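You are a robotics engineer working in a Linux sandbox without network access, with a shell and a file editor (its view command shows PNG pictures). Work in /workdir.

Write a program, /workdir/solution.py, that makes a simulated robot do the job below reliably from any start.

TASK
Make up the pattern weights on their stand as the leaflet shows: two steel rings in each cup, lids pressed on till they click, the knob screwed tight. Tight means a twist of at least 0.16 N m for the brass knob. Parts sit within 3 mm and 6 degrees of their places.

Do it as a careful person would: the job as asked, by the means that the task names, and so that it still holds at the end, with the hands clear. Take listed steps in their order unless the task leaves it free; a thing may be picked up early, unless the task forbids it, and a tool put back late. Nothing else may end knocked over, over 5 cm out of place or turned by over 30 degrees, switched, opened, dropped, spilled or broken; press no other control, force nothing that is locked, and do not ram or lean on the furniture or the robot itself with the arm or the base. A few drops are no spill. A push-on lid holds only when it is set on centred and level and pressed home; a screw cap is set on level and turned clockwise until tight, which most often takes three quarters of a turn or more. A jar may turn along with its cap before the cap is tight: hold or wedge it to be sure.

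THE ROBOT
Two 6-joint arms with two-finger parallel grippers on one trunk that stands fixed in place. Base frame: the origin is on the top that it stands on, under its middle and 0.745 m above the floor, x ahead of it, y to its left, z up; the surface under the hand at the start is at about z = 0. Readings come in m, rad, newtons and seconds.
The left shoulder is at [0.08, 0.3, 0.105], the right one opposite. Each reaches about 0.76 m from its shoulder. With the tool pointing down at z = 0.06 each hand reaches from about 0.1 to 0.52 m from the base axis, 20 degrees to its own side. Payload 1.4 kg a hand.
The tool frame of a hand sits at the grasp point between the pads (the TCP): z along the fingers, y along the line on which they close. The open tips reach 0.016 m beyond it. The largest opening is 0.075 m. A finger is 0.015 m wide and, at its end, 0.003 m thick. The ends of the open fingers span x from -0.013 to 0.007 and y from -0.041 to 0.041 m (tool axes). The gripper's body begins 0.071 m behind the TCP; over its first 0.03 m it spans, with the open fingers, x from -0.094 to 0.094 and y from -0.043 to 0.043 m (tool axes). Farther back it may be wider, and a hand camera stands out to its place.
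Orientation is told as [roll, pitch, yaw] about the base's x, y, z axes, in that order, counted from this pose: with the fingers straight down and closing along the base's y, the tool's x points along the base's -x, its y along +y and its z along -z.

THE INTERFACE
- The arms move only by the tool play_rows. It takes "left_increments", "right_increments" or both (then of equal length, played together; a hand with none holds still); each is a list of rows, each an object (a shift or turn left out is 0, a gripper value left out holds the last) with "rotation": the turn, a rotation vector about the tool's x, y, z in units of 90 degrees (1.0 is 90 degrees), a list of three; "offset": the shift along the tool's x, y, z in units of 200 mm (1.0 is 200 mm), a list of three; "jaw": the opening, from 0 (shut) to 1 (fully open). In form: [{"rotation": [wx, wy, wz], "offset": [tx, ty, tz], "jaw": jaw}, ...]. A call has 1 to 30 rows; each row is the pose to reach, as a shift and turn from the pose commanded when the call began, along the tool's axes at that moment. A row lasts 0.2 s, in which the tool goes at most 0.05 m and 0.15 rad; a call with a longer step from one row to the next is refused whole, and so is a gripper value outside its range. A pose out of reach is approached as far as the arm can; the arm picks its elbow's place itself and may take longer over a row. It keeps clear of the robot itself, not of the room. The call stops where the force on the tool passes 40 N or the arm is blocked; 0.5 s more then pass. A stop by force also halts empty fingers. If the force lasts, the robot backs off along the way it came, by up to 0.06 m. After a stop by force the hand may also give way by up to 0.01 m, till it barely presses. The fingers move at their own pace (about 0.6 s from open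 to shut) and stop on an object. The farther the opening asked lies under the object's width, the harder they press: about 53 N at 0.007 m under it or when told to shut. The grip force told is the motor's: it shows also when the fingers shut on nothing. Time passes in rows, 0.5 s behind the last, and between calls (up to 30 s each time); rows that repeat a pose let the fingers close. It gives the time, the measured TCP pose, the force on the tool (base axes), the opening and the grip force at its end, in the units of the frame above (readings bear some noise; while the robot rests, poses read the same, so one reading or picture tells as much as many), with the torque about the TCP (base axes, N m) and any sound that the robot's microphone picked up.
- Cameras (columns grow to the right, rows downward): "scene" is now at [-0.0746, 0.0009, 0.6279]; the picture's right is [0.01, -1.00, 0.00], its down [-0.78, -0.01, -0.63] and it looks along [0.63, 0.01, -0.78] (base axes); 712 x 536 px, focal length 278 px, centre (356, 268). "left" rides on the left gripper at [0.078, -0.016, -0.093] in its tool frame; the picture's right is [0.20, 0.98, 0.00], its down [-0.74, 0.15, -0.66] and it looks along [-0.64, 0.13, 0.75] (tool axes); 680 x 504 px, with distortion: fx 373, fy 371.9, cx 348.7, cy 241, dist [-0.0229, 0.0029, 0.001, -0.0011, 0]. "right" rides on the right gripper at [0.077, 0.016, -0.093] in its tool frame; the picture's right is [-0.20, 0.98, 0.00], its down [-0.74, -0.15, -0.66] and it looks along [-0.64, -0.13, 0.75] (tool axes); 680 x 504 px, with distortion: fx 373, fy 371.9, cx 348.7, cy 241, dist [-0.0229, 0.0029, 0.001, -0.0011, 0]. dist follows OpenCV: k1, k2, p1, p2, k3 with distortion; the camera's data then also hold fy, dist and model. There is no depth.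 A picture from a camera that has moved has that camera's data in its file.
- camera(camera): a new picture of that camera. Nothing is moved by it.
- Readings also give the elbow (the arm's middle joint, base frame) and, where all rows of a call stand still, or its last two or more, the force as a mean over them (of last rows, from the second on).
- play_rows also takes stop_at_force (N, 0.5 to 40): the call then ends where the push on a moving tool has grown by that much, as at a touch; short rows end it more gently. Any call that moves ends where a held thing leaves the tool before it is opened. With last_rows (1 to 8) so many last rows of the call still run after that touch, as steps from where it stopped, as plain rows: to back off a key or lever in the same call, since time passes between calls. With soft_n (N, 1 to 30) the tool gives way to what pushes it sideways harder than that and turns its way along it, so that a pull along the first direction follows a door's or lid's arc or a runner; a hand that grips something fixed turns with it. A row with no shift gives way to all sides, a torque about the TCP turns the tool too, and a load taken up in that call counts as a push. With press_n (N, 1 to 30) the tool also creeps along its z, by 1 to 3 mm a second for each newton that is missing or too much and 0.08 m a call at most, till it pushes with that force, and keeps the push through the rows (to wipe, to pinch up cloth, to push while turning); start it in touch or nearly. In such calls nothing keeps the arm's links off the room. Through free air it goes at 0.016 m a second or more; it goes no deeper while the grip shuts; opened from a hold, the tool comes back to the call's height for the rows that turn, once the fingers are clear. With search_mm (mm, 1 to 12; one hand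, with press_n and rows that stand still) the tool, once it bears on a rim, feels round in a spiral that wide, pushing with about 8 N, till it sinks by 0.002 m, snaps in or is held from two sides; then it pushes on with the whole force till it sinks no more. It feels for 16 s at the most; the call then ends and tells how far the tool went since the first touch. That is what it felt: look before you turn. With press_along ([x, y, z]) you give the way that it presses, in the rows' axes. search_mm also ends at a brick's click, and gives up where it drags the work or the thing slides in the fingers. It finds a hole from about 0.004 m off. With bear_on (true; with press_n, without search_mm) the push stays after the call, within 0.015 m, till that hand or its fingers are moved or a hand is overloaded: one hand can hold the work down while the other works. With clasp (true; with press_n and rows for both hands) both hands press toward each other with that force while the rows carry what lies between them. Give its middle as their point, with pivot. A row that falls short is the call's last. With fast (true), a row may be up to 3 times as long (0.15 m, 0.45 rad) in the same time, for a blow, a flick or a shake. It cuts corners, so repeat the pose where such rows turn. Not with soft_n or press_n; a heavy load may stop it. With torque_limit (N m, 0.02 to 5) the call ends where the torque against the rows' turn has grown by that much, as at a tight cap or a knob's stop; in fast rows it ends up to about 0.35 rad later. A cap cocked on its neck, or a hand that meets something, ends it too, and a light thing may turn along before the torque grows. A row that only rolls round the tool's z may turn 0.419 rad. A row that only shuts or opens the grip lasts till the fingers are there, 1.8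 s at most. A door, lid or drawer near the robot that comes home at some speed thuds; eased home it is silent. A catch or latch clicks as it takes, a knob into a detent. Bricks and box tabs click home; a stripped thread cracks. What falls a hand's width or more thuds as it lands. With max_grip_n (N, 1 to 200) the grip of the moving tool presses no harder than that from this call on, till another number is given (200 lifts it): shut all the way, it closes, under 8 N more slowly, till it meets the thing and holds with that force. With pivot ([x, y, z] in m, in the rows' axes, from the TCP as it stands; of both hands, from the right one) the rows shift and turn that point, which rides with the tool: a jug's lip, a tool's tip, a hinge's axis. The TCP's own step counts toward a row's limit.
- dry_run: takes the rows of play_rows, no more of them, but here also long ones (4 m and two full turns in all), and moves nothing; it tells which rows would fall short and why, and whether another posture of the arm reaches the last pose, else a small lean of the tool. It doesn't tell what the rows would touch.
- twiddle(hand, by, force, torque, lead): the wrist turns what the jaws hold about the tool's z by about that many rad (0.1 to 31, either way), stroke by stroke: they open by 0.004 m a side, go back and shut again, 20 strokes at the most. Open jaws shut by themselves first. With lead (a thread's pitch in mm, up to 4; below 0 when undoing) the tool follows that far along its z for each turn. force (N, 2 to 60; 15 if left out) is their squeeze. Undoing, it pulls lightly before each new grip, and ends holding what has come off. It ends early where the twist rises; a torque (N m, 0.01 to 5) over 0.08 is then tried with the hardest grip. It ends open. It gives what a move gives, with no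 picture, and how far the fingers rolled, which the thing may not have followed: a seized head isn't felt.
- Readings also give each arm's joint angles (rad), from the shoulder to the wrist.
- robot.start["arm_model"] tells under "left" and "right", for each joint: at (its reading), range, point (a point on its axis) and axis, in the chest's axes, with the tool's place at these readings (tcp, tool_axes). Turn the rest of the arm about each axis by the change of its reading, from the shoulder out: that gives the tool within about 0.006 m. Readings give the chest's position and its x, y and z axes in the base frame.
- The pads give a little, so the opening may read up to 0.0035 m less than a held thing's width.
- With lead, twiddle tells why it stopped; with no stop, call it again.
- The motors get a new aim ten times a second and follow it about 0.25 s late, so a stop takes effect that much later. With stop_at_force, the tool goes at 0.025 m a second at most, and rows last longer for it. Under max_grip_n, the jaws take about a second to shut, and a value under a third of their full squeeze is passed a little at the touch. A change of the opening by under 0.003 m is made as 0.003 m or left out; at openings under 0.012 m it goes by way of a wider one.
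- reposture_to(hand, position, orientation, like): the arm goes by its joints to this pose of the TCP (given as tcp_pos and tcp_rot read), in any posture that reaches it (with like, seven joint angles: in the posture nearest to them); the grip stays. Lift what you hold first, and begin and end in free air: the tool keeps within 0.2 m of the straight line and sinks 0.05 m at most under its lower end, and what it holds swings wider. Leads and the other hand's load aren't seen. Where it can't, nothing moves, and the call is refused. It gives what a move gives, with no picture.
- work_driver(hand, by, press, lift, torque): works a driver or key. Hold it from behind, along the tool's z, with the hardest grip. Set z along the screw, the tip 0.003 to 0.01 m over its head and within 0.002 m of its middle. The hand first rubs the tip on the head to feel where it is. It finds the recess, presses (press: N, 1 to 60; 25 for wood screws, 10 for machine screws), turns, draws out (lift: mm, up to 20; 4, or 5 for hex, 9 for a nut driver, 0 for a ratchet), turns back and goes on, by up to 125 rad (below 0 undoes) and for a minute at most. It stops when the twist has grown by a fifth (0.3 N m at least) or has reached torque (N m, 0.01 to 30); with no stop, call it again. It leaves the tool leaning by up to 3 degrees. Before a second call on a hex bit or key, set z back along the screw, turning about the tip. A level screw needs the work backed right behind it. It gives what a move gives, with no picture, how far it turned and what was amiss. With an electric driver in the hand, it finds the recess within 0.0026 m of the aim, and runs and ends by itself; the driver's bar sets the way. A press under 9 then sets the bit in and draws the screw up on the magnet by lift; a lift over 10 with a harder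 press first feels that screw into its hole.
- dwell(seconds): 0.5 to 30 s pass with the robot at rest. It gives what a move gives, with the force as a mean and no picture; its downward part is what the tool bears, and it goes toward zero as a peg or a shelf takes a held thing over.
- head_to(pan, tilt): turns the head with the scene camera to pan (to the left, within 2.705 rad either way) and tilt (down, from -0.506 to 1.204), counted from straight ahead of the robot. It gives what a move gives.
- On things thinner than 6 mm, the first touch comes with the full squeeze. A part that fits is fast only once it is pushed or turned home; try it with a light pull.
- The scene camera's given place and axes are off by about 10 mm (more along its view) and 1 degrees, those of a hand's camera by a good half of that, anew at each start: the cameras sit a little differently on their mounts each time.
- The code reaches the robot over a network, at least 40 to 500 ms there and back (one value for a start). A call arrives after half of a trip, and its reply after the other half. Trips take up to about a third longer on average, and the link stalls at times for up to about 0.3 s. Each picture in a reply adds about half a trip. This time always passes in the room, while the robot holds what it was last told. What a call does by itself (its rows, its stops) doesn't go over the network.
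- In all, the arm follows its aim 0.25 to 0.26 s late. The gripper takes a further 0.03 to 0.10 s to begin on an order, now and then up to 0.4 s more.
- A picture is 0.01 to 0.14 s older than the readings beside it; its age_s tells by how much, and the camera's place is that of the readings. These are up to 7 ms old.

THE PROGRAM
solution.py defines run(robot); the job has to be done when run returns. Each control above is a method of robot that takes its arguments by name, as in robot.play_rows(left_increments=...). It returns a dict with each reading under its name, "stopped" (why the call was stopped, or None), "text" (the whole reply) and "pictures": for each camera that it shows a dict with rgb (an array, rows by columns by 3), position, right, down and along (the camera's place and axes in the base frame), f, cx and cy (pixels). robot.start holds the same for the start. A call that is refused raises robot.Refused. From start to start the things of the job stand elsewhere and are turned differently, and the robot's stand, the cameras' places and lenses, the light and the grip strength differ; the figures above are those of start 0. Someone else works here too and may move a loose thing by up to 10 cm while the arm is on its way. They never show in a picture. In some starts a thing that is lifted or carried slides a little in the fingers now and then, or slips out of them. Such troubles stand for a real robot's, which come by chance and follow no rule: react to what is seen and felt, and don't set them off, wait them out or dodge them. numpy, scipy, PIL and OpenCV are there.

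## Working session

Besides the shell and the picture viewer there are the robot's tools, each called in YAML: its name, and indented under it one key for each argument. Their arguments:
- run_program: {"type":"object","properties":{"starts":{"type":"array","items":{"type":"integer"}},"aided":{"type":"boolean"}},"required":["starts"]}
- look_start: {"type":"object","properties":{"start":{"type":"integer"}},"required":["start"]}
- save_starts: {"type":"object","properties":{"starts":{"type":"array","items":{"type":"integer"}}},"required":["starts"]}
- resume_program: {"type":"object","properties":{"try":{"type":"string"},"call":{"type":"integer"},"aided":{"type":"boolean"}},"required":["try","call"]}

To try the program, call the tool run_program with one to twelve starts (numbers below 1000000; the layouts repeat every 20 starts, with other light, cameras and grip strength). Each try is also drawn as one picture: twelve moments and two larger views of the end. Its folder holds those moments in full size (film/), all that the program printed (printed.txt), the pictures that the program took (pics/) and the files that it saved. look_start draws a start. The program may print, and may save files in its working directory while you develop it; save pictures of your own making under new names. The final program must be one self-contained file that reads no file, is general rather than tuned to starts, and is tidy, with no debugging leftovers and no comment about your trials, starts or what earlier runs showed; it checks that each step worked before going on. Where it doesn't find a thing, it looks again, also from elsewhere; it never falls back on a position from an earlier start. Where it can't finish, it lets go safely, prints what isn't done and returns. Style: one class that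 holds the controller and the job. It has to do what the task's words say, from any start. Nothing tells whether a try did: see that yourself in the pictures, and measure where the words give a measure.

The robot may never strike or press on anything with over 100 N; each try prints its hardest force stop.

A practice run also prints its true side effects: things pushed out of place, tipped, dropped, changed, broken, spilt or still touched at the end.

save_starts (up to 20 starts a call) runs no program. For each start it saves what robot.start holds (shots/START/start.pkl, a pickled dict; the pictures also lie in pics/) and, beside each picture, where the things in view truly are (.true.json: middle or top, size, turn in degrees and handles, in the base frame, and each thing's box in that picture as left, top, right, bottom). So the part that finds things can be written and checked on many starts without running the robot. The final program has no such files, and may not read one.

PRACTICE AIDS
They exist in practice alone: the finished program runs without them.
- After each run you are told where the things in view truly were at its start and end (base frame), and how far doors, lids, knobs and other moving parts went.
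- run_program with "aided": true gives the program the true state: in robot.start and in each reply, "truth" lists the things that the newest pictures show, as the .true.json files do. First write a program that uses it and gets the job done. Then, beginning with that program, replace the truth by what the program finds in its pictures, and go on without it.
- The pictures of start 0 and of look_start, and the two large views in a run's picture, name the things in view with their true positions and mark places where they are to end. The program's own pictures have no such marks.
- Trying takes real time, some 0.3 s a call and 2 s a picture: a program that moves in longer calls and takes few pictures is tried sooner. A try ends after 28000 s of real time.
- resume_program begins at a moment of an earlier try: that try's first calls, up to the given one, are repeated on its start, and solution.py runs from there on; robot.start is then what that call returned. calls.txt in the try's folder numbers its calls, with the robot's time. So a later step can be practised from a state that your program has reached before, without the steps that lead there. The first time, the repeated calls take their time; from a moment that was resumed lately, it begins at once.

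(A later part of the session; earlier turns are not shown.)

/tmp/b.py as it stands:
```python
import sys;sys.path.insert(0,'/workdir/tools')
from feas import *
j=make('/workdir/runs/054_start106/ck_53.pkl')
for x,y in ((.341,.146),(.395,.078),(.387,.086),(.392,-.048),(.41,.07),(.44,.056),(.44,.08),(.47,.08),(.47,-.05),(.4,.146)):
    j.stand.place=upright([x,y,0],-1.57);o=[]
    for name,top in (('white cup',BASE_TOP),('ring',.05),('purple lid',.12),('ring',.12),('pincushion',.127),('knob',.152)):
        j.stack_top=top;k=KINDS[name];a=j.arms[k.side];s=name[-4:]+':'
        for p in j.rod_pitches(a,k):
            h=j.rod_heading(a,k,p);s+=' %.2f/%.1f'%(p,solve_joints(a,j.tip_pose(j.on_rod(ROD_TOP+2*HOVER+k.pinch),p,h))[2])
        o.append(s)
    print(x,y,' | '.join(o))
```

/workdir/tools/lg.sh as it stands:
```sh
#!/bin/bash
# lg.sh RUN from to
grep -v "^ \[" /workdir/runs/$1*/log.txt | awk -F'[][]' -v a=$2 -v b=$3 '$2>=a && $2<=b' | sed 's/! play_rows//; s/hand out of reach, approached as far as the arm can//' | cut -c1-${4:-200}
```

```bash
cd /workdir && cat src/b.py
```

```text
# ---------------------------------------------------------------- the controller and the job

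class PatternWeights:
    """Controls both arms and makes up the weights."""

    def __init__(self, robot):
        self.robot = robot
        self.reply = robot.start
        self.arms = {side: self.make_arm(side) for side in ('left', 'right')}
        self.greens = {}
        self.things = []
        self.sightings = []
        self.stand = None
        self.stack_top = BASE_TOP
        self.trays = []
        self.failed_grips = []
        self.failed_presses = []
        self.done = []
        self.cup_turn = 0.0
        self.open_lids = 0
        self.stud = None
        self.knob_turned = 0.0

    def make_arm(self, side):
        model, mirror = self.reply['arm_model'][side], 1 if side == 'right' else -1
        chest = axes_pose(self.reply['chest position'], self.reply['chest axes'])
        axes = np.array(model['axis'])[JOINTS] @ chest[:3, :3].T
        arm = SimpleNamespace(
            side=side, mirror=mirror, errors=USUAL_ERRORS.copy(), mount_prior=None,
            held=None, jaw=FULL_OPENING,
            zero=np.array(model['at'])[JOINTS], limits=np.array(model['range'])[JOINTS],
            points=apply(chest, np.array(model['point'])[JOINTS]),
            axes=axes / np.linalg.norm(axes, axis=1, keepdims=True),
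            tool=chest @ axes_pose(model['tcp'], model['tool_axes']),
            mount=axes_pose([0.0773, 0.016 * mirror, -0.0933],
                            [(-0.2027 * mirror, 0.9792, 0), (-0.7385, -0.1529 * mirror, -0.6567),
                             (-0.6431, -0.133 * mirror, 0.7541)]))
        arm.told_mount = np.linalg.inv(self.read_pose(arm)) @ make_view(self.reply['pictures'][side]).camera
        self.rest_aim(arm)
        return arm

    # ------------------------------------------------------------ readings and motion

    def listen(self, reply):
        """Counts the lids that are heard to click home or to spring open."""
        heard = ' '.join(line for line in reply['text'].splitlines() if line.startswith('heard'))
        self.open_lids = max(self.open_lids + heard.count('pop') - heard.count('snap') - heard.count('click'), 0)
        return reply

    def read_pose(self, arm):
        roll, pitch, yaw = self.reply[f'{arm.side}_tcp_rot']
        return hand_pose(self.reply[f'{arm.side}_tcp_pos'], -pitch, yaw, roll)

    def joints(self, arm, read_pose=None):
        """The joint readings, made finer by the tool pose that was read with them."""
        target = self.read_pose(arm) if read_pose is None else read_pose
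        joints = np.array(self.reply[f'{arm.side}_joint angles'])[JOINTS]
        return joints + joint_step(arm, joints, target)[0]

    def tool(self, arm):
        return tool_pose(arm, self.joints(arm) - arm.errors[PLAY] * arm.trailing)

    def other(self, arm):
        return self.arms['left' if arm.side == 'right' else 'right']

    def opening(self, arm):
        return self.reply[f'{arm.side}_opening']

    def rest_aim(self, arm):
        """After a stop the robot counts its next rows from where the arm has got to."""
        arm.aim = self.joints(arm)
        arm.command = chain(arm, arm.aim)[0]
        arm.trailing = np.zeros(6)

    def play(self, arm, path, lead=True, **options):
        """Sends rows that lead through the sets of joint angles; tells whether all of them were played."""
        commands, speed = [arm.command], 3 if options.get('fast') else 1
        for joints in path:
            arm.trailing = np.clip(arm.trailing + (joints - arm.aim) / 0.006, -1, 1) * lead
            arm.aim = joints
            arm.command = chain(arm, joints + (TRAIL + arm.errors[PLAY]) * arm.trailing)[0]
            commands += glide(commands[-1], arm.command, 0.049 * speed, 0.148 * speed)
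        for first in range(0, len(commands) - 1, 30):
            rows = [{'offset': (step[:3, 3] / 0.2).tolist(), 'jaw': arm.jaw / FULL_OPENING,
                     'rotation': (turn_between(np.eye(4), step) / (np.pi / 2)).tolist()}
                    for step in np.linalg.inv(commands[first]) @ commands[first + 1:first + 31]]
            self.reply = self.listen(self.robot.play_rows(**{f'{arm.side}_increments': rows}, **options))
            if self.reply['stopped'] or 'as far as the arm can' in self.reply['text']:
                self.rest_aim(arm)
                return False
        return True

    @staticmethod
    def swing_path(arm, start, end, pace=0.03):
        """Joint angles, one set a row, that ease from start to end."""
        tools = [chain(arm, joints)[0] for joints in np.linspace(start, end, 9)]
        need = max(max(np.linalg.norm(b[:3, 3] - a[:3, 3]), 0.3 * np.linalg.norm(turn_between(a, b)))
                   for a, b in zip(tools, tools[1:]))
        count = int(np.ceil(8 * need / pace)) + 1
        strides = np.r_[0.5, np.ones(count - 1), 0.5]
        return [start + (end - start) * share for share in np.cumsum(strides) / strides.sum()] + [end]

    def line(self, arm, target, pace=0.015, **options):
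        """Moves the tool straight to the target; tells whether it got there unstopped."""
        path = [arm.aim]
        for tool in glide(tool_pose(arm, arm.aim), target, pace, pace / 0.15):
            path.append(solve_joints(arm, tool, path[-1], 0.0))
            if path[-1] is None:
                return False
        return self.play(arm, path[1:] + path[-1:], **options)

    def shift(self, arm, offset, **options):
        return self.line(arm, pose(offset) @ tool_pose(arm, arm.aim), **options)

    def settle(self, arm, target, within=0.0012):
        """Brings the tool to a nearby target, with a dying shake that frees the joints of friction."""
        for _ in range(3):
            goal = solve_joints(arm, target, arm.aim, 0.0)
            if goal is None:
                return False
            sway = tip_slopes(arm, goal) * [[1], [1], [2]]
            stroke = min(TRAIL * list(product((1, -1), repeat=6)), key=lambda way: np.linalg.norm(sway @ way))
            shake = [goal + stroke * size * (-1) ** (row // 2) for row, size in enumerate(np.linspace(2.0, 0.5, 18))]
            if not self.play(arm, self.swing_path(arm, arm.aim, goal)[:-2] + shake + [goal], lead=False):
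                return False
            arm.command = chain(arm, (goal + self.joints(arm)) / 2)[0]
            if np.linalg.norm(self.tool(arm)[:3, 3] - target[:3, 3]) < within:
                break
        return True

    def set_jaw(self, arm, opening, **options):
        arm.jaw = float(np.clip(opening, 0, FULL_OPENING))
        self.play(arm, [arm.aim] * 3, **options)

    def obstacles(self, skip=None):
        """Upright cylinders (x, y, radius, top) around what stands on the table."""
        found = [(0, 0, 9, 0.013)]
        found += [(*thing.place[:2, 3], thing.kind.radius, thing.place[2, 3] + thing.kind.height)
                  for thing in self.things if thing is not skip]
        if self.stand:
            centre = self.stand.place[:2, 3]
            found += [(*centre, 0.008, ROD_TOP), (*centre, 0.033, self.stack_top)]
            found += [(*apply(self.stand.place, [x, y, 0])[:2], 0.047, BASE_TOP)
                      for x in (-0.063, 0, 0.063) for y in (-0.032, 0.032)]
        return np.array(found)

    @staticmethod
    def clearance(tool, balls, obstacles):
        centres = apply(tool, balls[:, :3])[:, None]
        beside = np.maximum(flat_distance(centres[..., :2], obstacles[:, :2]) - obstacles[:, 2], 0)
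        above = np.maximum(centres[..., 2] - obstacles[:, 3], 0)
        return (np.hypot(beside, above) - balls[:, 3:]).min()

    def hand_gap(self, arm, tool):
        """The room between this hand, at a pose, and the other hand with all that is under it."""
        centres = apply(tool_pose(self.other(arm), self.other(arm).aim), HAND_BALLS[:, :3])
        return min(self.clearance(tool, HAND_BALLS, np.array([[x, y, 0, z]])) - radius
                   for (x, y, z), radius in zip(centres, HAND_BALLS[:, 3]))

    @staticmethod
    def camera_room(arm, joints):
        """How far the camera, on its stalk, is from the arm's own base."""
        return flat_distance((chain(arm, joints)[0] @ arm.mount)[:3, 3], arm.points[0])

    @staticmethod
    def mast_room(tool):
        beside = np.cross(apply(tool, WRIST_BALLS[:, :3]) - MAST_FOOT, MAST_LEAN)
        return (np.linalg.norm(beside, axis=1) - WRIST_BALLS[:, 3]).min() - MAST_RADIUS

    def own_room(self, arm, joints):
        """The room that a hand has to spare toward the robot itself."""
        return min(self.camera_room(arm, joints) - 0.13, self.mast_room(chain(arm, joints)[0]))

    def reachable(self, arm, target, bend=0.55):
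        """Joint angles for a pose, with the elbow bent enough for the arm to follow well, or None."""
        joints = solve_joints(arm, target)
        return joints if joints is not None and joints[2] > bend and self.own_room(arm, joints) > 0 else None

    def swing(self, arm, goal):
        """Swings the arm to these joint angles, by way of a raised posture where needed."""
        obstacles = self.obstacles()
        start = arm.aim
        up, down = (np.r_[min(joints[0], SHORT_OF_MAST), RAISED] for joints in (start, goal))
        paths, scores = [], []
        for stops in ([goal], [up, goal], [down, goal], [up, down, goal]):
            path = sum((self.swing_path(arm, a, b) for a, b in zip([start] + stops, stops)), [])
            tools = [tool_pose(arm, joints) for joints in [start] + path]
            gaps = np.array([(self.clearance(tool, HAND_BALLS, obstacles), self.hand_gap(arm, tool),
                              self.own_room(arm, joints)) for tool, joints in zip(tools, [start] + path)])
            wanted = np.minimum([0.025, 0.025, 0], gaps[[0, -1]].min(0) - 0.002)
            paths.append(path)
            scores.append(np.minimum(gaps.min(0) - wanted, 0) @ [1, 1, 0.5])
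            if scores[-1] == 0:
                break
        return self.play(arm, paths[int(np.argmax(scores))]) and self.catch_up(arm)

    def catch_up(self, arm, within=0.003):
        """Where a free hand has come to rest well off its aim, it goes on from there to the aim."""
        here, goal = self.joints(arm), arm.aim
        if np.linalg.norm(tip_slopes(arm, goal) @ (here - goal)) < within:
            return True
        arm.aim, arm.command = here, chain(arm, here + (TRAIL + arm.errors[PLAY]) * arm.trailing)[0]
        return self.play(arm, self.swing_path(arm, here, goal))

    def travel(self, arm, target):
        goal = solve_joints(arm, target, margin=0.02)
        return goal is not None and self.swing(arm, goal)

    def park(self, arm):
        goal = np.r_[-0.9, RAISED]
        if np.abs(goal - arm.aim).max() > 0.05:
            self.swing(arm, goal)

    def vantage(self, arm, point, pitch, swivel=0.0, distance=0.24, lift=0.0, wary=False):
        """Joint angles, as near to the wish as can be, from which the camera sees a point.

        The point shows beyond the fingertips, or with lift so many radians nearer to them;
        where there is no room for that, it shows off to one side or farther up the picture.
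        A wary hand stays above the rod or well away from it, as the stand may have been moved.
        """
        obstacles = self.obstacles()
        changes = sorted(product(np.arange(-0.75, 0.5, 0.15), np.arange(-1.6, 1.7, 0.2), (-0.05, 0, 0.05)),
                         key=lambda change: np.abs(change) @ [2, 1, 6])
        glances = [(lift, 0.0), (lift, 0.5), (lift, -0.5), (-0.12, 0.0), (-0.12, 0.5), (-0.12, -0.5)]
        for (rise, aside), room, (lean, turn, farther) in product(glances, (0.04, 0.026), changes):
            heading, slant = bearing(arm, point) + swivel + turn, pitch + lean + 0.4 + rise
            eye = point + (distance + farther) * (np.cos(slant) * UP - np.sin(slant) * toward(heading))
            target = hand_pose((0, 0, 0), pitch + lean, heading + aside)
            target[:3, 3] = eye - apply(target, arm.mount[:3, 3])
            if wary and target[2, 3] < ROD_TOP + 0.025 and flat_distance(target[:3, 3], point) < 0.155:
                continue
            if (flat_distance(eye, arm.points[0]) > 0.12 and self.hand_gap(arm, target) > room
                    and self.clearance(target, HAND_BALLS, obstacles) > 0.03):
                joints = self.reachable(arm, target)
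                if joints is not None and all(self.hand_gap(arm, tool_pose(arm, between)) > 0.022
                                              for between in np.linspace(arm.aim, joints, 24)):
                    return joints
        return None

    # ------------------------------------------------------------ seeing

    def scene_view(self):
        view = make_view(self.listen(self.robot.camera(camera='scene'))['pictures']['scene'])
        self.greens.setdefault('scene', table_green(view))
        return view

    def hand_view(self, arm):
        view = make_view(self.listen(self.robot.camera(camera=arm.side))['pictures'][arm.side])
        view.joints = self.joints(arm, view.camera @ np.linalg.inv(arm.told_mount))
        view.trailing = arm.trailing
        view.tool = tool_pose(arm, view.joints - arm.errors[PLAY] * arm.trailing)
        if arm.mount_prior is None:
            self.find_mount(arm, view)
        view.camera = camera_pose(arm, view.joints, view.trailing)[0]
        view = without(view, cover(view, self.finger_solids(arm, view.tool), 4))
        view.hidden[415:] = True
        if arm.side not in self.greens:
            self.greens[arm.side] = table_green(view)
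        return view

    def finger_solids(self, arm, tool, sides=(1, -1)):
        half = [0, self.opening(arm) / 2, 0]
        return [apply(tool, (solid + half) * [1, side, 1]) for solid in FINGER_SOLIDS for side in sides]

    def find_mount(self, arm, view):
        """Finds how the camera sits on the hand from where it sees the fingers."""
        view.camera = arm.mount
        fingers, eye = finger_shape(self.opening(arm), arm.mirror), arm.mount[:3, 3]
        right, down, along = arm.mount[:3, :3].T
        starts = search(view, fingers, [pose(along * depth) for depth in np.linspace(-0.012, 0.012, 7)],
                        shift_grid((right, 0.016, 0.0007), (down, 0.016, 0.0007)))
        fit = best_fit(view, fingers, np.eye(4), starts[:3], ERROR_SPREAD[SEAT], (8, 5, 3, 2, 2), eye)
        correction = np.linalg.inv(fit.place)
        arm.errors[SEAT] = np.r_[apply(correction, eye) - eye, turn_between(np.eye(4), correction)]
        arm.mount_prior = arm.errors[SEAT].copy(), fit.certainty

    @staticmethod
    def fit_part(view, kind, places, doubt=1.0, reach=0.012):
        """Fits a part within reach of one of the places; doubt widens the spread of height and tilt."""
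        ray = places[0][:3, 3] - view.camera[:3, 3]
        step = 2.2 * np.linalg.norm(ray) / view.focal[0]
        shifts = shift_grid(((1, 0, 0), reach, step), ((0, 1, 0), reach, step))
        yaws = np.arange(0, kind.period, SIXTH / 8) if kind.period else [0.0]
        starts = search(view, kind.shape, [place @ pose(turn=yaw * UP) for place, yaw in product(places, yaws)], shifts)
        if not starts:
            return NO_FIT
        deeper = [pose(ray / ray[2] * 0.001 * doubt * k) @ starts[0] for k in (-3, -1.5, 0, 1.5, 3)]
        starts = search(view, kind.shape, deeper, shifts[np.abs(shifts).max(1) < 0.004])[:3]
        leeway = 0.008 * doubt + 0.3 * tilt_of(deeper[0])
        return best_fit(view, kind.shape, None, starts, [0.01, 0.01, 0.002 * doubt, leeway, leeway, 0.1])

    @staticmethod
    def fit_near(view, model, places, reach, leeway):
        """Fits a shape that is at one of the places, but for its height, which is known within reach."""
        starts = search(view, model, places, shift_grid((UP, reach, 0.0005), (view.camera[:3, 0], 0.003, 0.0005)))
        return best_fit(view, model, None, starts[:3], [leeway, leeway, 0.003, 0.02, 0.02, 0.1])

    def on_base(self, point):
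        return np.all(np.abs(apply(np.linalg.inv(self.stand.place), point)[:2]) < [0.095, 0.065])

    def fallen_fits(self, view, kind, points, doubt):
        """Fits of a part that may lean on something at one of the points, or lie on the stand's base."""
        leans = [tilt * toward(angle) for tilt in (0.3, 0.5) for angle in np.arange(8) * np.pi / 4]
        fits = [self.fit_part(view, kind, [pose([*point[:2], 0.011], lean) for lean in leans], doubt)
                for point in points if kind.height < kind.width / 4]
        stack = apply(self.stand.place, lathe([(33, BASE_TOP / MM), (33, self.stack_top / MM)]))
        bare = without(view, cover(view, [stack]))
        ends = [self.fit_part(bare, kind, [pose(apply(self.stand.place, [x, 0, BASE_TOP]))], reach=0.05)
                for x in (-0.045, 0.045)]
        return ([fit for fit in fits if tilt_of(fit.place) > LEANING and faces_camera(view, fit.place)
                 and seen_share(view, kind.shape, fit.place) > 0.8]
                + [fit for fit in ends if self.on_base(fit.place[:3, 3])])

    def parts_in(self, view, green, doubt, lost=None):
        """The parts that a view shows clearly, each with its fit; a lost one may lie as it has fallen."""
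        spots = [spot for spot in colour_spots(view, green) if np.linalg.norm(spot[1] - view.camera[:3, 3]) < 0.4]
        fallen, fits, taken, found = [name for name in KINDS if lost and name.endswith(lost)], [], [], []
        for name, kind in KINDS.items():
            points = [point for hue, point, _ in spots if hue == kind.hue]
            if name in STEPS + fallen:
                fits += [(name, self.fit_part(view, kind, [pose([*point[:2], TRAY_FLOOR])], doubt)) for point in points]
            if name in fallen:
                fits += [(name, fit) for fit in self.fallen_fits(view, kind, points, doubt)]
        for name, fit in sorted(fits, key=lambda entry: -support(entry[1])):
            kind, centre = KINDS[name], fit.place[:3, 3]
            if (fit.quality < 0.7 or not shows_rims(view, kind.shape, fit.place)
                    or name == ('knob' if shows_hole(view, fit.place) else 'upturned knob')
                    or any(flat_distance(centre, point) < 0.03 for point in taken)):
                continue
            taken.append(centre)
            on_table = green_around(view, green, kind, fit.place) > 0.3
            if seen_share(view, kind.shape, fit.place) > 0.5 and (on_table or name in fallen and self.on_base(centre)):
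                found.append((name, fit))
        return found

    def note_part(self, name, place):
        """Enters a part in the map, or gives the entry that it already has."""
        for thing in self.things:
            if thing.name == name and flat_distance(thing.place[:3, 3], place[:3, 3]) < 0.03:
                return thing
        thing = SimpleNamespace(name=name, kind=KINDS[name], place=upright([*place[:2, 3], TRAY_FLOOR], yaw_of(place)))
        self.things.append(thing)
        return thing

    def fit_stand(self, view, reach, doubt=1.0, place=None):
        """Fits the stand within reach of a place, by default where it was last known to be."""
        model, place = stand_shape(self.stack_top), self.stand.place if place is None else place
        if self.stack_top > BASE_TOP:
            stack = apply(place, lathe([(31, BASE_TOP / MM), (31, self.stack_top / MM)]))
            rod = [apply(place, solid) for solid in model.solids[1:]]
            view = without(view, cover(view, [stack]) & ~cover(view, rod, 6))
        step = max(0.001, reach / 24)
        places = [pose(rise * doubt * UP) @ place @ upright((0, 0, 0), yaw)
                  for rise in (-0.002, 0, 0.002) for yaw in np.array([-1, 0, 1]) * reach]
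        starts = search(view, model, places, shift_grid(((1, 0, 0), reach, step), ((0, 1, 0), reach, step)))
        spread = [reach, reach, 0.002 * doubt, 0.006 * doubt, 0.006 * doubt, 2 * reach]
        return best_fit(view, model, place, starts[:3], spread, (6, 4, 3, 2, 2))

    def spot_stand(self):
        """Finds the stand roughly, with the scene camera and the arms out of its way."""
        for arm in self.arms.values():
            self.park(arm)
        view = self.scene_view()
        score, place = stand_spot(view, self.greens['scene'])
        if score < 0.4:
            raise RuntimeError('the stand is not to be seen')
        self.stand = SimpleNamespace(kind=None, place=place)
        return view

    def view_stand(self, arm, pitch, swivel, doubt):
        """A view of the whole stand and its fit; a stand that was moved is sought anew."""
        for needed in (0.68, 0.62, 0.55):
            goal = self.vantage(arm, self.stand.place[:3, 3] + 0.04 * UP, pitch, swivel, 0.33, 0.2, wary=True)
            if goal is not None and self.swing(arm, goal):
                view = self.hand_view(arm)
                fit = self.fit_stand(view, 0.05, doubt)
                if fit.quality > needed:
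                    return view, fit
            self.spot_stand()
            swivel += 0.15
        raise RuntimeError('the stand could not be measured')

    # ------------------------------------------------------------ calibration

    def sight(self, arm, view, fits):
        """Takes a view, with the things that were fitted in it, into the calibration."""
        self.sightings.append(SimpleNamespace(arm=arm, view=view, pairs=self.paired(fits), jitter=np.zeros(6)))
        view.slopes = None
        self.adjust()

    @staticmethod
    def paired(fits):
        """The matches of the good fits, each turned into the frame that its thing has in the map."""
        pairs = []
        for thing, fit in fits:
            if fit.quality > 0.68 and fit.count > 25:
                turned = yaw_of(fit.place) - yaw_of(thing.place)
                if thing.kind is None or thing.kind.period:
                    turned -= wrap(turned, SIXTH)
                fit.matches[0].points = apply(upright((0, 0, 0), turned), fit.matches[0].points)
                pairs.append((thing, fit.matches[0]))
        return pairs

    def review_sightings(self):
        """Fits everything anew in each view, now that the cameras' places are nearly known."""
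        spread = [0.003, 0.003, 0.002, 0.005, 0.005, 0.02]
        for sighting in self.sightings:
            view = sighting.view
            models = [(thing, stand_shape(BASE_TOP)) for thing, _ in sighting.pairs if thing.kind is None]
            models += [(thing, thing.kind.shape) for thing in self.things]
            sighting.pairs = self.paired([
                (thing, refine([view], model, thing.place, spread, (3, 2, 2))) for thing, model in models
                if seen_share(view, model, thing.place) > 0.5
                and np.linalg.norm(thing.place[:3, 3] - view.camera[:3, 3]) < 0.42])
        self.adjust()
        confirmed = [thing for sighting in self.sightings for thing, _ in sighting.pairs]
        self.things = [thing for thing in self.things if any(thing is other for other in confirmed)]

    def adjust(self):
        """Fits the arms' errors and the things' places to all sightings, and drops false ones."""
        while True:
            for _ in range(4):
                misfits = self.adjust_once()
            worst = max(misfits, key=lambda misfit: misfit[0], default=(0.0,))
            if worst[0] < 2.0:
                return
            worst[1].pairs = [pair for pair in worst[1].pairs if pair is not worst[2]]

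    def adjust_once(self):
        arms = list(self.arms.values())
        things = list({id(thing): thing for s in self.sightings for thing, _ in s.pairs}.values())
        sizes = [len(USUAL_ERRORS)] * len(arms) + [3] * len(things) + [6] * len(self.sightings)
        owners = arms + things + self.sightings
        columns = {id(owner): slice(end - size, end) for owner, size, end in zip(owners, sizes, np.cumsum(sizes))}
        normal, pull, misfits = np.eye(sum(sizes)), np.zeros(sum(sizes)), []
        for arm in arms:
            certainty, expected = np.diag(ERROR_SPREAD ** -2), USUAL_ERRORS.copy()
            at_rest = np.c_[(twist_basis(-arm.tool[:3, 3]) @ chain(arm, arm.zero)[1])[:3], np.eye(3, 15)]
            certainty += at_rest.T @ at_rest / 0.008 ** 2
            if arm.mount_prior:
                expected[SEAT], certainty[SEAT, SEAT] = arm.mount_prior
            normal[columns[id(arm)], columns[id(arm)]] = certainty
            pull[columns[id(arm)]] = certainty @ (expected - arm.errors)
        for sighting in self.sightings:
            own = columns[id(sighting)]
            normal[own, own], pull[own] = np.diag(VIEW_SPREAD ** -2), -sighting.jitter / VIEW_SPREAD ** 2
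            camera, by_errors = camera_pose(sighting.arm, sighting.view.joints, sighting.view.trailing)
            sighting.view.camera = twist(sighting.jitter, camera[:3, 3]) @ camera
            for pair in sighting.pairs:
                thing, match = pair
                errors, slopes = edge_errors(match, thing.place)
                basis = np.zeros((6, len(pull)))
                basis[:, columns[id(sighting.arm)]] = -by_errors
                basis[:, own] = -twist_basis(camera[:3, 3])
                basis[:, columns[id(thing)]] = twist_basis(thing.place[:3, 3])[:, [0, 1, 5]]
                if thing.kind and not thing.kind.period:
                    basis[:, columns[id(thing)].stop - 1] = 0
                weighted = slopes.T * match.weights / 4
                normal += basis.T @ (weighted @ slopes) @ basis
                pull += basis.T @ (weighted @ errors)
                misfits.append((np.sqrt(np.average(errors ** 2, weights=match.weights)), sighting, pair))
        step = np.linalg.solve(normal, pull)
        for arm in arms:
            arm.errors += step[columns[id(arm)]]
        for sighting in self.sightings:
            sighting.jitter += step[columns[id(sighting)]]
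        for thing in things:
            x, y, yaw = step[columns[id(thing)]]
            thing.place = upright(thing.place[:3, 3] + [x, y, 0], yaw_of(thing.place) + yaw)
        return misfits

    def calibrate(self):
        """Learns the errors of each arm from views of its tray and of the stand, and maps the parts."""
        for arm in self.arms.values():
            self.play(arm, self.swing_path(arm, arm.aim, np.r_[arm.aim[0], RAISED]))
        spots = colour_spots(self.spot_stand(), self.greens['scene'])
        spots = np.array([point for _, point, score in spots if score > 0.55])
        for arm in self.arms.values():
            middle = np.median(spots[(self.stand.place[1, 3] - spots[:, 1]) * arm.mirror > 0.08], 0)
            self.trays.append(middle)
            for pitch, swivel, distance, doubt in ((0.0, 0.0, 0.26, 5), (0.3, 0.4, 0.24, 5),
                                                   (0.3, -0.4, 0.24, 3), (0.65, 0.0, 0.22, 2)):
                goal = self.vantage(arm, middle + [0, swivel / 8, 0], pitch, swivel, distance, 0.2 - pitch / 6)
                if goal is not None and self.swing(arm, goal):
                    view = self.hand_view(arm)
                    self.sight(arm, view, [(self.note_part(name, fit.place), fit)
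                                           for name, fit in self.parts_in(view, self.greens[arm.side], doubt)])
            for index, (pitch, swivel) in enumerate(((0.35, 0.0), (0.5, 0.6), (0.5, -0.6))):
                view, fit = self.view_stand(arm, pitch, swivel, 2)
                if flat_distance(fit.place[:3, 3], self.stand.place[:3, 3]) > (0.01 if index else 0.025):
                    self.stand = SimpleNamespace(kind=None, place=upright([*fit.place[:2, 3], 0], yaw_of(fit.place)))
                self.sight(arm, view, [(self.stand, fit)])
            self.park(arm)
        self.review_sightings()
        self.sightings.clear()
```

```bash
cd /workdir && grep -n -E "leant|would meet" runs/069_start188/log.txt | cut -c1-400; tools/lg.sh 069_start188 195 215 300 2>/dev/null | head -60
```

```text
112:[206]   ! play_rows {} None ["left hand out of reach, approached as far as the arm can: row 13 (row 13: the arm would meet the robot's body; short by 0.008 m and 0.035 rad)"]
113:[207]   ! play_rows {} None ["left hand out of reach, approached as far as the arm can: row 1 (row 1: the arm would meet the robot's body; short by 0.007 m and 0.017 rad)"]
[196]  parts 
[201]  parts 
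[203]  parts 
[206]    {} None ["left : row 13 (row 13: the arm would meet the robot's body; short by 0.008 m and 0.035 rad)"]
[207]    {} None ["left : row 1 (row 1: the arm would meet the robot's body; short by 0.007 m and 0.017 rad)"]
[211]  parts purple cup:1.00 wooden lid:0.99 purple lid:1.00 white lid:0.93
[214]  parts wooden lid:0.95 white lid:1.00
```

```bash
cd /workdir && cat src/c.py | head -380
```

```text
    # ------------------------------------------------------------ finding things again

    def look_around(self, arm, point, lost):
        """Maps the parts near a point from two sides, which also tells how high they lie."""
        seen = []
        for swivel in (0.5, -0.5):
            goal = self.vantage(arm, point, 0.3, swivel, 0.23, 0.08)
            if goal is not None and self.swing(arm, goal):
                view = self.hand_view(arm)
                seen += [(name, sighted(view, fit.place[:3, 3]), fit)
                         for name, fit in self.parts_in(view, self.greens[arm.side], 3, lost)]
        for name, (centre, _), fit in sorted(seen, key=lambda entry: entry[2].quality):
            if flat_distance(centre, self.on_rod(0)) > 0.03:
                rays = [ray for other, ray, _ in seen if other == name and flat_distance(ray[0], centre) < 0.02]
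                floor = BASE_TOP if self.on_base(centre) else TRAY_FLOOR / 2
                place = resting(fit.place, blend(*rays, (floor * UP, np.outer(UP, UP) / 0.004 ** 2)))
                self.things = [thing for thing in self.things if flat_distance(thing.place[:3, 3], centre) > 0.025]
                self.note_part(name, place).place = place
        self.park(arm)

    def mapped(self, name):
        """The parts of this name in the map, also toppled ones."""
        return [thing for thing in self.things if thing.name.endswith(name)]

    def seek(self, name, last_seen):
        """Looks for a part that the map lacks: where its colour shows, and where it was last."""
        known = len(self.mapped(name))
        for arm in self.arms.values():
            self.park(arm)
        taken = np.array([thing.place[:3, 3] for thing in self.things] + [self.on_rod(0)])
        spots = [point for hue, point, _ in colour_spots(self.scene_view(), self.greens['scene'])
                 if hue == KINDS[name].hue and flat_distance(taken, point).min() > 0.035]
        spots = sorted(spots, key=lambda point: flat_distance(point, last_seen))
        around = [last_seen + 0.09 * toward(angle) for angle in np.arange(4) * np.pi / 2]
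        around += list(apply(self.stand.place, [(0.06, 0, 0), (-0.06, 0, 0)]))
        self.debug('say', 'seek', name, last_seen * 1e3, len(spots), *np.array(spots[:3]) * 1e3)
        for point in spots[:1] + [last_seen] + spots[1:5] + around + self.trays:
            self.look_around(self.arms['left' if point[1] > self.on_rod(0)[1] else 'right'], point * [1, 1, 0], name)
            if len(self.mapped(name)) > known:
                return

    def complete_map(self):
        """Seeks the parts that the first views missed, so that no hand runs into them."""
        for name, kind in KINDS.items():
            if len(self.mapped(name)) < STEPS[len(self.done):].count(name):
                self.seek(name, self.trays[kind.side == 'right'])

    def seek_stand(self, arm):
        """Finds the stand anew, with the camera of an empty hand."""
        self.spot_stand()
        for swivel in (0.4, -0.4):
            fit = self.view_stand(arm, 0.45, swivel, 1)[1]
            self.stand.place = upright([*fit.place[:2, 3], 0], yaw_of(fit.place))

    # ------------------------------------------------------------ taking a part

    @staticmethod
    def tip_pose(point, pitch, heading):
        """The tool pose that has the tips of the pads at the point."""
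        tool = hand_pose((0, 0, 0), pitch, heading)
        tool[:3, 3] = point - apply(tool, FINGERTIP)
        return tool

    def grip_pose(self, kind, place, pitch, heading):
        return self.tip_pose(place[:3, 3] + kind.pinch * UP, pitch, heading)

    @staticmethod
    def lowest_tip(pitch):
        """How low the fingertips get on the rod before its top meets the gripper."""
        return ROD_TOP + 0.003 - (FINGERTIP[2] + ROOT_PLATE) / np.cos(pitch)

    def on_rod(self, height):
        return self.stand.place[:3, 3] + height * UP

    def rod_headings(self, arm, turn=None):
        """Headings of the hand at the rod, the best first; a hexagon's turn on the stand narrows them."""
        straight = bearing(arm, self.on_rod(0))
        if turn is None:
            return straight + np.array([0, 0.25, -0.25, 0.5, -0.5])
        nearest = wrap(yaw_of(self.stand.place) + turn + np.pi / 2 - straight, SIXTH)
        return straight + np.array([nearest, nearest - np.sign(nearest) * SIXTH])

    def rod_heading(self, arm, kind, pitch, bend=0.55):
        """The best heading with which a part, held at this pitch, goes over the rod and down it."""
        for heading in self.rod_headings(arm, self.cup_turn if kind.period else None):
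            tips = [self.on_rod(height + kind.pinch) for height in (ROD_TOP + 2 * HOVER, self.stack_top)]
            if all(self.reachable(arm, self.tip_pose(tip, pitch, heading), bend) is not None for tip in tips):
                return heading
        return None

    def rod_pitches(self, arm, kind):
        """Pitches that suit the rod, first those that spare some reach and bring the part nearest to its place."""
        def drawbacks(pitch):
            return (self.rod_heading(arm, kind, pitch, 0.8) is None,
                    max(self.lowest_tip(pitch) - kind.pinch - self.stack_top, 0), abs(pitch - 0.69))
        return [pitch for pitch in sorted((0.62, 0.7, 0.76, 0.85), key=drawbacks)
                if self.rod_heading(arm, kind, pitch) is not None]

    def failed_headings(self, thing):
        return [heading for point, heading in self.failed_grips if flat_distance(point, thing.place[:3, 3]) < 0.03]

    def plan_grip(self, arm, thing, pitches):
        """The best grip that keeps fingers and camera off the other things, or None."""
        kind, straight = thing.kind, bearing(arm, thing.place[:3, 3])
        if kind.period:
            turns = wrap(yaw_of(thing.place) + np.pi / 2 - straight, kind.period) + kind.period * np.arange(-2, 3)
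        else:
            turns = np.arange(-1.6, 1.7, 0.16)
        obstacles, plans = self.obstacles(skip=thing), []
        higher = obstacles[1:][obstacles[1:, 3] > thing.place[2, 3] + 0.004]
        half = [0, kind.width / 2 + GAP, 0, 0]
        fingers = np.vstack([(FINGER_BALLS + half) * [1, side, 1, 1] for side in (1, -1)])
        for (rank, pitch), heading in product(enumerate(pitches), straight + turns):
            tool = self.grip_pose(kind, thing.place, pitch, heading)
            gap = min(self.clearance(tool, fingers, higher), self.clearance(tool, BODY_BALLS, obstacles))
            failures = sum(abs(wrap(heading - tried)) < 0.4 for tried in self.failed_headings(thing))
            if gap > 0.002:
                askew = abs(tool[:3, 1] @ thing.place[:3, 2])
                cost = 0.3 * rank + abs(heading - straight) + 150 * max(0.007 - gap, 0) + 10 * askew + 2 * failures
                plans.append(SimpleNamespace(cost=cost, arm=arm, thing=thing, pitch=pitch, heading=heading, tool=tool))
        for plan in sorted(plans, key=lambda plan: plan.cost):
            if all(self.reachable(arm, pose(rise * UP) @ plan.tool) is not None for rise in (0, 0.06)):
                return plan
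        return None

    def plan_fetch(self, things, pitches=None):
        """The best grip on one of the things at one of the pitches, by default those that suit the rod."""
        kind = things[0].kind
        for arm in (self.arms[kind.side], self.other(self.arms[kind.side])):
            plans = [self.plan_grip(arm, thing, pitches or self.rod_pitches(arm, kind)) for thing in things]
            plans = [plan for plan in plans if plan]
            if plans:
                return min(plans, key=lambda plan: plan.cost + 5 * plan.thing.place[0, 3])
        return None

    def look_down_on(self, arm, thing, pitch, heading):
        """Brings the hand just over a part, as upright as can be; tells whether it got there."""
        top, obstacles = thing.place[:3, 3] + (thing.kind.height + 0.03) * UP, self.obstacles()
        for lean in (0.3, 0.45, 0.6, pitch):
            above = self.tip_pose(top, min(lean, pitch), heading)
            if (self.clearance(above, BODY_BALLS, obstacles) > 0.01
                    and all(self.reachable(arm, pose(rise * UP) @ above) is not None for rise in (0, 0.02))):
                break
        return self.travel(arm, pose(0.02 * UP) @ above) and self.line(arm, above)

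    def take(self, arm, thing, pitch, heading):
        """Measures a part from two slants, grips it and lifts it; tells whether it is held."""
        kind = thing.kind
        arm.jaw = min(kind.width + 2 * GAP, FULL_OPENING)
        if not self.look_down_on(arm, thing, pitch, heading):
            return False
        view = self.hand_view(arm)
        fit = self.fit_part(view, kind, [thing.place])
        self.debug('hover', view, thing, fit)
        if fit.quality < (0.45 if self.failed_headings(thing) else 0.58):
            return False
        estimates = [(thing.place[:3, 3], MAP_CERTAINTY / 4), sighted(view, fit.place[:3, 3])]
        thing.place = resting(fit.place, blend(*estimates))
        if kind.period:
            heading += wrap(yaw_of(thing.place) + np.pi / 2 - heading, kind.period)
        rise = (kind.height - kind.pinch + 0.008) * UP
        clear = pose(rise) @ self.grip_pose(kind, thing.place, pitch, heading)
        if not self.line(arm, clear) or not self.settle(arm, clear):
            return False
        view = self.hand_view(arm)
        fit = self.fit_near(view, kind.shape, [thing.place], 0.005, 0.002)
        self.debug('hover', view, thing, fit)
        if fit.quality > 0.55:
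            thing.place = resting(thing.place, blend(*estimates, sighted(view, fit.place[:3, 3])))
        self.debug('placed', thing)
        if not self.straddle(arm, self.grip_pose(kind, thing.place, pitch, heading), rise, heading):
            return False
        self.set_jaw(arm, 0.0, max_grip_n=FIRM_GRIP)
        origin = upright(thing.place[:3, 3], heading + np.pi / 2)
        arm.held = SimpleNamespace(name=thing.name, kind=kind, origin=origin, pitch=pitch, bias=np.zeros(3),
                                   in_hand=np.linalg.inv(self.tool(arm)) @ origin)
        arm.held.in_hand[1, 3] = 0.0
        return self.holds(arm) and self.shift(arm, 0.06 * UP) and self.holds(arm)

    def straddle(self, arm, grip, rise, heading):
        """Lowers the open fingers each side of a part, anew where they come to rest off the grip."""
        allowance = -0.0007 * (UP + toward(heading))
        for attempt in range(3):
            target = pose(allowance) @ grip
            if attempt or flat_distance(self.tool(arm)[:3, 3], target[:3, 3]) > 0.002:
                self.settle(arm, pose(rise) @ target)
            self.line(arm, target, stop_at_force=10)
            self.debug('grip', arm, None, grip)
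            ahead, _, above = (apply(self.tool(arm), FINGERTIP) - apply(grip, FINGERTIP)) @ upright(UP, heading)[:3, :3]
            if abs(ahead + 0.0007) < 0.0025 and above < 0.002 + 0.001 * attempt:
                return True
            allowance = allowance - 0.5 * ahead * toward(heading)
            self.line(arm, pose(rise) @ target)
        return False

    def holds(self, arm):
        return abs(self.opening(arm) - arm.held.kind.width) < 0.005

    def release(self, arm):
        self.set_jaw(arm, arm.held.kind.width + 2 * GAP)
        arm.held = None

    def free_spots(self, arm):
        """Free places for the held part, where it can be gripped for the rod, each with its tool pose.

        For a toppled part the hand leans back, which tips it onto its next side.
        """
        held, obstacles = arm.held, self.obstacles()[1:]
        grid, hues, seen = table_map(self.scene_view(), 0.0)
        green, seen = hue_names(hues, self.greens['scene']) == 'green', seen & (grid[..., 0] > 0.15)
        spots = sorted(grid[::8, ::8][share_under(disc(0.06, 61), green, seen)[::8, ::8] > 0.97],
                       key=lambda spot: abs(flat_distance(spot, arm.points[0]) - 0.33)
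                       + 0.3 * flat_distance(spot, self.on_rod(0)))
        choices = [(upright(spot, bearing(arm, spot) + np.pi / 2), 0.02) for spot in spots]
        if held.name in STEPS and green[flat_distance(grid, held.origin[:3, 3]) < 0.03].mean() > 0.9:
            choices.insert(0, (held.origin, -1.0))
        for place, room in choices:
            tool = self.grip_pose(held.kind, place, held.pitch - 0.03, yaw_of(place) - np.pi / 2)
            if held.name not in STEPS:
                tool = self.tip_pose(place[:3, 3] + 0.017 * UP, -0.5, bearing(arm, place[:3, 3]) - 1.25 * arm.mirror)
            if (self.clearance(tool, HAND_BALLS, obstacles) > room
                    and all(self.reachable(arm, pose(rise * UP) @ tool) is not None for rise in (0, 0.06))
                    and self.plan_fetch([SimpleNamespace(kind=held.kind, place=place)])):
                yield place, tool

    def put_down(self, arm):
        """Sets the held part down, where it came from or on another free spot, and lets go of it."""
        self.park(self.other(arm))
        self.park(arm)
        for place, tool in islice(self.free_spots(arm), 4):
            if self.travel(arm, pose(0.06 * UP) @ tool):
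                self.line(arm, pose(-0.002 * UP) @ tool, stop_at_force=8)
            self.debug('say', 'put down', place[:3, 3] * 1e3, (self.tool(arm) - tool)[:3, 3] * 1e3)
            miss = (self.tool(arm) - tool)[:3, 3]
            arrived = flat_distance(miss, 0) < 0.02 and miss[2] < 0.012
            if arrived and arm.held.name in STEPS:
                self.note_part(arm.held.name, place).place = pose(miss) @ place
            if arrived or not self.holds(arm):
                self.release(arm)
            self.shift(arm, 0.06 * UP)
            if arm.held is None:
                return
        raise RuntimeError(f'there is no free spot for the {arm.held.name}')

    def fetch(self, name):
        """Gets a part into a hand so that it can go onto the rod, and gives that hand."""
        for _ in range(9):
            if not self.mapped(name):
                self.seek(name, self.trays[KINDS[name].side == 'right'])
            things = self.mapped(name)
            if not things:
                continue
            toppled = things[0].name != name
            direct = None if toppled else self.plan_fetch(things)
            plan = direct or self.plan_fetch(things, (0.76, 0.62) if toppled else (0.45, 0.25, 0.0))
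            if plan is None:
                break
            arm, thing = plan.arm, plan.thing
            self.debug('say', 'fetch', name, arm.side, thing.place[:3, 3] * 1e3, plan.pitch, round(np.degrees(plan.heading)))
            self.park(self.other(arm))
            taken = self.take(arm, thing, plan.pitch, plan.heading)
            self.things = [other for other in self.things if other is not thing]
            if taken and direct and tilt_of(thing.place) < LEANING:
                return arm
            if taken:
                self.put_down(arm)
                continue
            self.debug('say', 'TAKE FAILED', self.opening(arm))
            self.failed_grips.append((thing.place[:3, 3], plan.heading))
            if arm.held:
                self.release(arm)
            self.shift(arm, 0.05 * UP)
            self.seek(name, thing.place[:3, 3])
        raise RuntimeError(f'the {name} could not be found or gripped')

    # ------------------------------------------------------------ threading

    def see_held(self, arm):
        """A view by the hand's own camera, which tells how the part sits in the fingers now."""
        view, held = self.hand_view(arm), arm.held
        guess, tip = view.tool @ held.in_hand, apply(view.tool, FINGERTIP)
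        across, forward, up = guess[:3, :3].T
        model = HELD_LID if held.kind.shape is LID else held.kind.shape
        shifts, fits = shift_grid((up, 0.007, 0.0005), (across, 0.001, 0.0005)), []
        for angle in np.arange(-5, 6) * 0.08:
            tipped = twist(np.r_[0, 0, 0, across * angle], tip) @ guess
            starts = search(view, model, [pose(depth * MM * forward) @ tipped for depth in range(-6, 7, 3)], shifts)
            fits.append(best_fit(view, model, guess, starts[:1 if angle else 5],
                                 [0.001, 0.003, 0.005, 0.2, 0.01, 0.01], (3, 2, 2)))
        fit = max(fits, key=lambda fit: support(fit) - 0.3 * fit.count * np.linalg.norm(turn_between(guess, fit.place)))
        if fit.quality > 0.6:
            place = fit.place.copy()
            place[:3, 3] = blend((guess[:3, 3], MAP_CERTAINTY / 2), sighted(view, place[:3, 3]))
            held.in_hand = np.linalg.inv(view.tool) @ place
        return view, fit

    def see_held_from_side(self, arm):
        """A view of the held part by the other hand's camera."""
        view, tool, model = self.hand_view(self.other(arm)), self.tool(arm), arm.held.kind.shape
        near_side = np.sign(apply(np.linalg.inv(tool), view.camera[:3, 3])[1])
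        view = without(view, cover(view, self.finger_solids(arm, tool, [near_side]), 3))
        guess = tool @ arm.held.in_hand
        shifts = shift_grid(*((axis, 0.006, 0.0005) for axis in view.camera[:3, :2].T))
        return view, best_fit(view, model, guess, search(view, model, [guess], shifts),
                              [0.003] * 3 + [0.01] * 3, (3, 2, 2))

    def watch(self, arm):
        """Puts the idle hand's camera where it sees the rod from the side."""
        goal = self.vantage(arm, self.on_rod(0.155), 0.6, 0.0, 0.28, 0.15, wary=True)
        arm.jaw = FULL_OPENING
        if goal is not None:
            self.swing(arm, goal)

    def measure_miss(self, arm):
        """How far the held part is from the rod's top, by two cameras that look across each other.

        It is None where neither of them sees both the part and the stand.
        """
        misses = []
        for view, part in (self.see_held(arm), self.see_held_from_side(arm)):
            place = part.place if part.quality > 0.6 else self.tool(arm) @ arm.held.in_hand
            stand = self.fit_stand(without(view, cover(view, [apply(place, arm.held.kind.shape.solids[0])])), 0.006)
            self.debug('miss', view, part, stand)
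            if part.quality > 0.6 and stand.quality > 0.6:
                point, certainty = sighted(view, part.place[:3, 3])
                misses.append((point - apply(stand.place, ROD_TOP * UP), certainty))
        expected = apply(self.tool(arm), arm.held.in_hand[:3, 3]) - self.on_rod(ROD_TOP) - arm.held.bias
        return blend((expected, MAP_CERTAINTY / 4), *misses) if misses else None

    def over_rod(self, arm, heading, height):
        """The tool pose that has the held part level on the rod's axis, so high over its top."""
        part = upright(self.on_rod(ROD_TOP + height) + arm.held.bias, heading + np.pi / 2)
        return part @ np.linalg.inv(arm.held.in_hand)

    def aim(self, arm):
        """Brings the held part just over the rod and centres it; gives the hand's heading, or None."""
        heading = self.rod_heading(arm, arm.held.kind, arm.held.pitch)
        self.park(self.other(arm))
        if heading is None or not self.travel(arm, self.over_rod(arm, heading, 2 * HOVER)):
            return None
        self.watch(self.other(arm))
        self.settle(arm, self.over_rod(arm, heading, HOVER), 0.003)
        for _ in range(4):
            miss = self.measure_miss(arm) if self.holds(arm) else None
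            if miss is None:
                return None
            part = self.tool(arm) @ arm.held.in_hand
            arm.held.bias = part[:3, 3] - miss - self.on_rod(ROD_TOP)
            self.debug('aim', arm, miss, part)
            if flat_distance(miss, 0) > 0.001 or tilt_of(part) > 0.04:
                if not self.settle(arm, self.over_rod(arm, heading, HOVER), 0.001):
                    return None
            if flat_distance(miss, 0) < 0.0035 and tilt_of(part) < 0.12:
                return heading
        return None

    def held_height(self, arm):
        """How high the held part's underside is over the rod's top."""
        return apply(self.tool(arm), arm.held.in_hand[:3, 3])[2] - arm.held.bias[2] - ROD_TOP

    def lower(self, arm, heading, height):
        """Lowers the held part along the rod; tells whether it got there freely."""
        unstopped = self.line(arm, self.over_rod(arm, heading, height), 0.008, stop_at_force=10)
        self.debug('lower', arm, unstopped, self.over_rod(arm, heading, height))
        return unstopped and self.held_height(arm) - height < 0.005

    def wiggle(self, arm, heading):
        """Stirs a part that has caught on the shoulder under the stud; tells whether it sinks."""
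        height = self.held_height(arm)
        if not -0.018 < height < -0.007 or not self.holds(arm):
            return False
        target, path = self.over_rod(arm, heading, height - 0.008), [arm.aim]
        for angle, radius in zip(np.arange(24) * np.pi / 4, np.r_[np.linspace(0.001, 0.003, 22), 0, 0]):
            path.append(solve_joints(arm, pose(radius * toward(angle)) @ target, path[-1], 0.0))
            if path[-1] is None:
                return False
        self.debug('say', 'wiggle', height * 1e3)
        return self.play(arm, path[1:]) and self.held_height(arm) < height - 0.004
```

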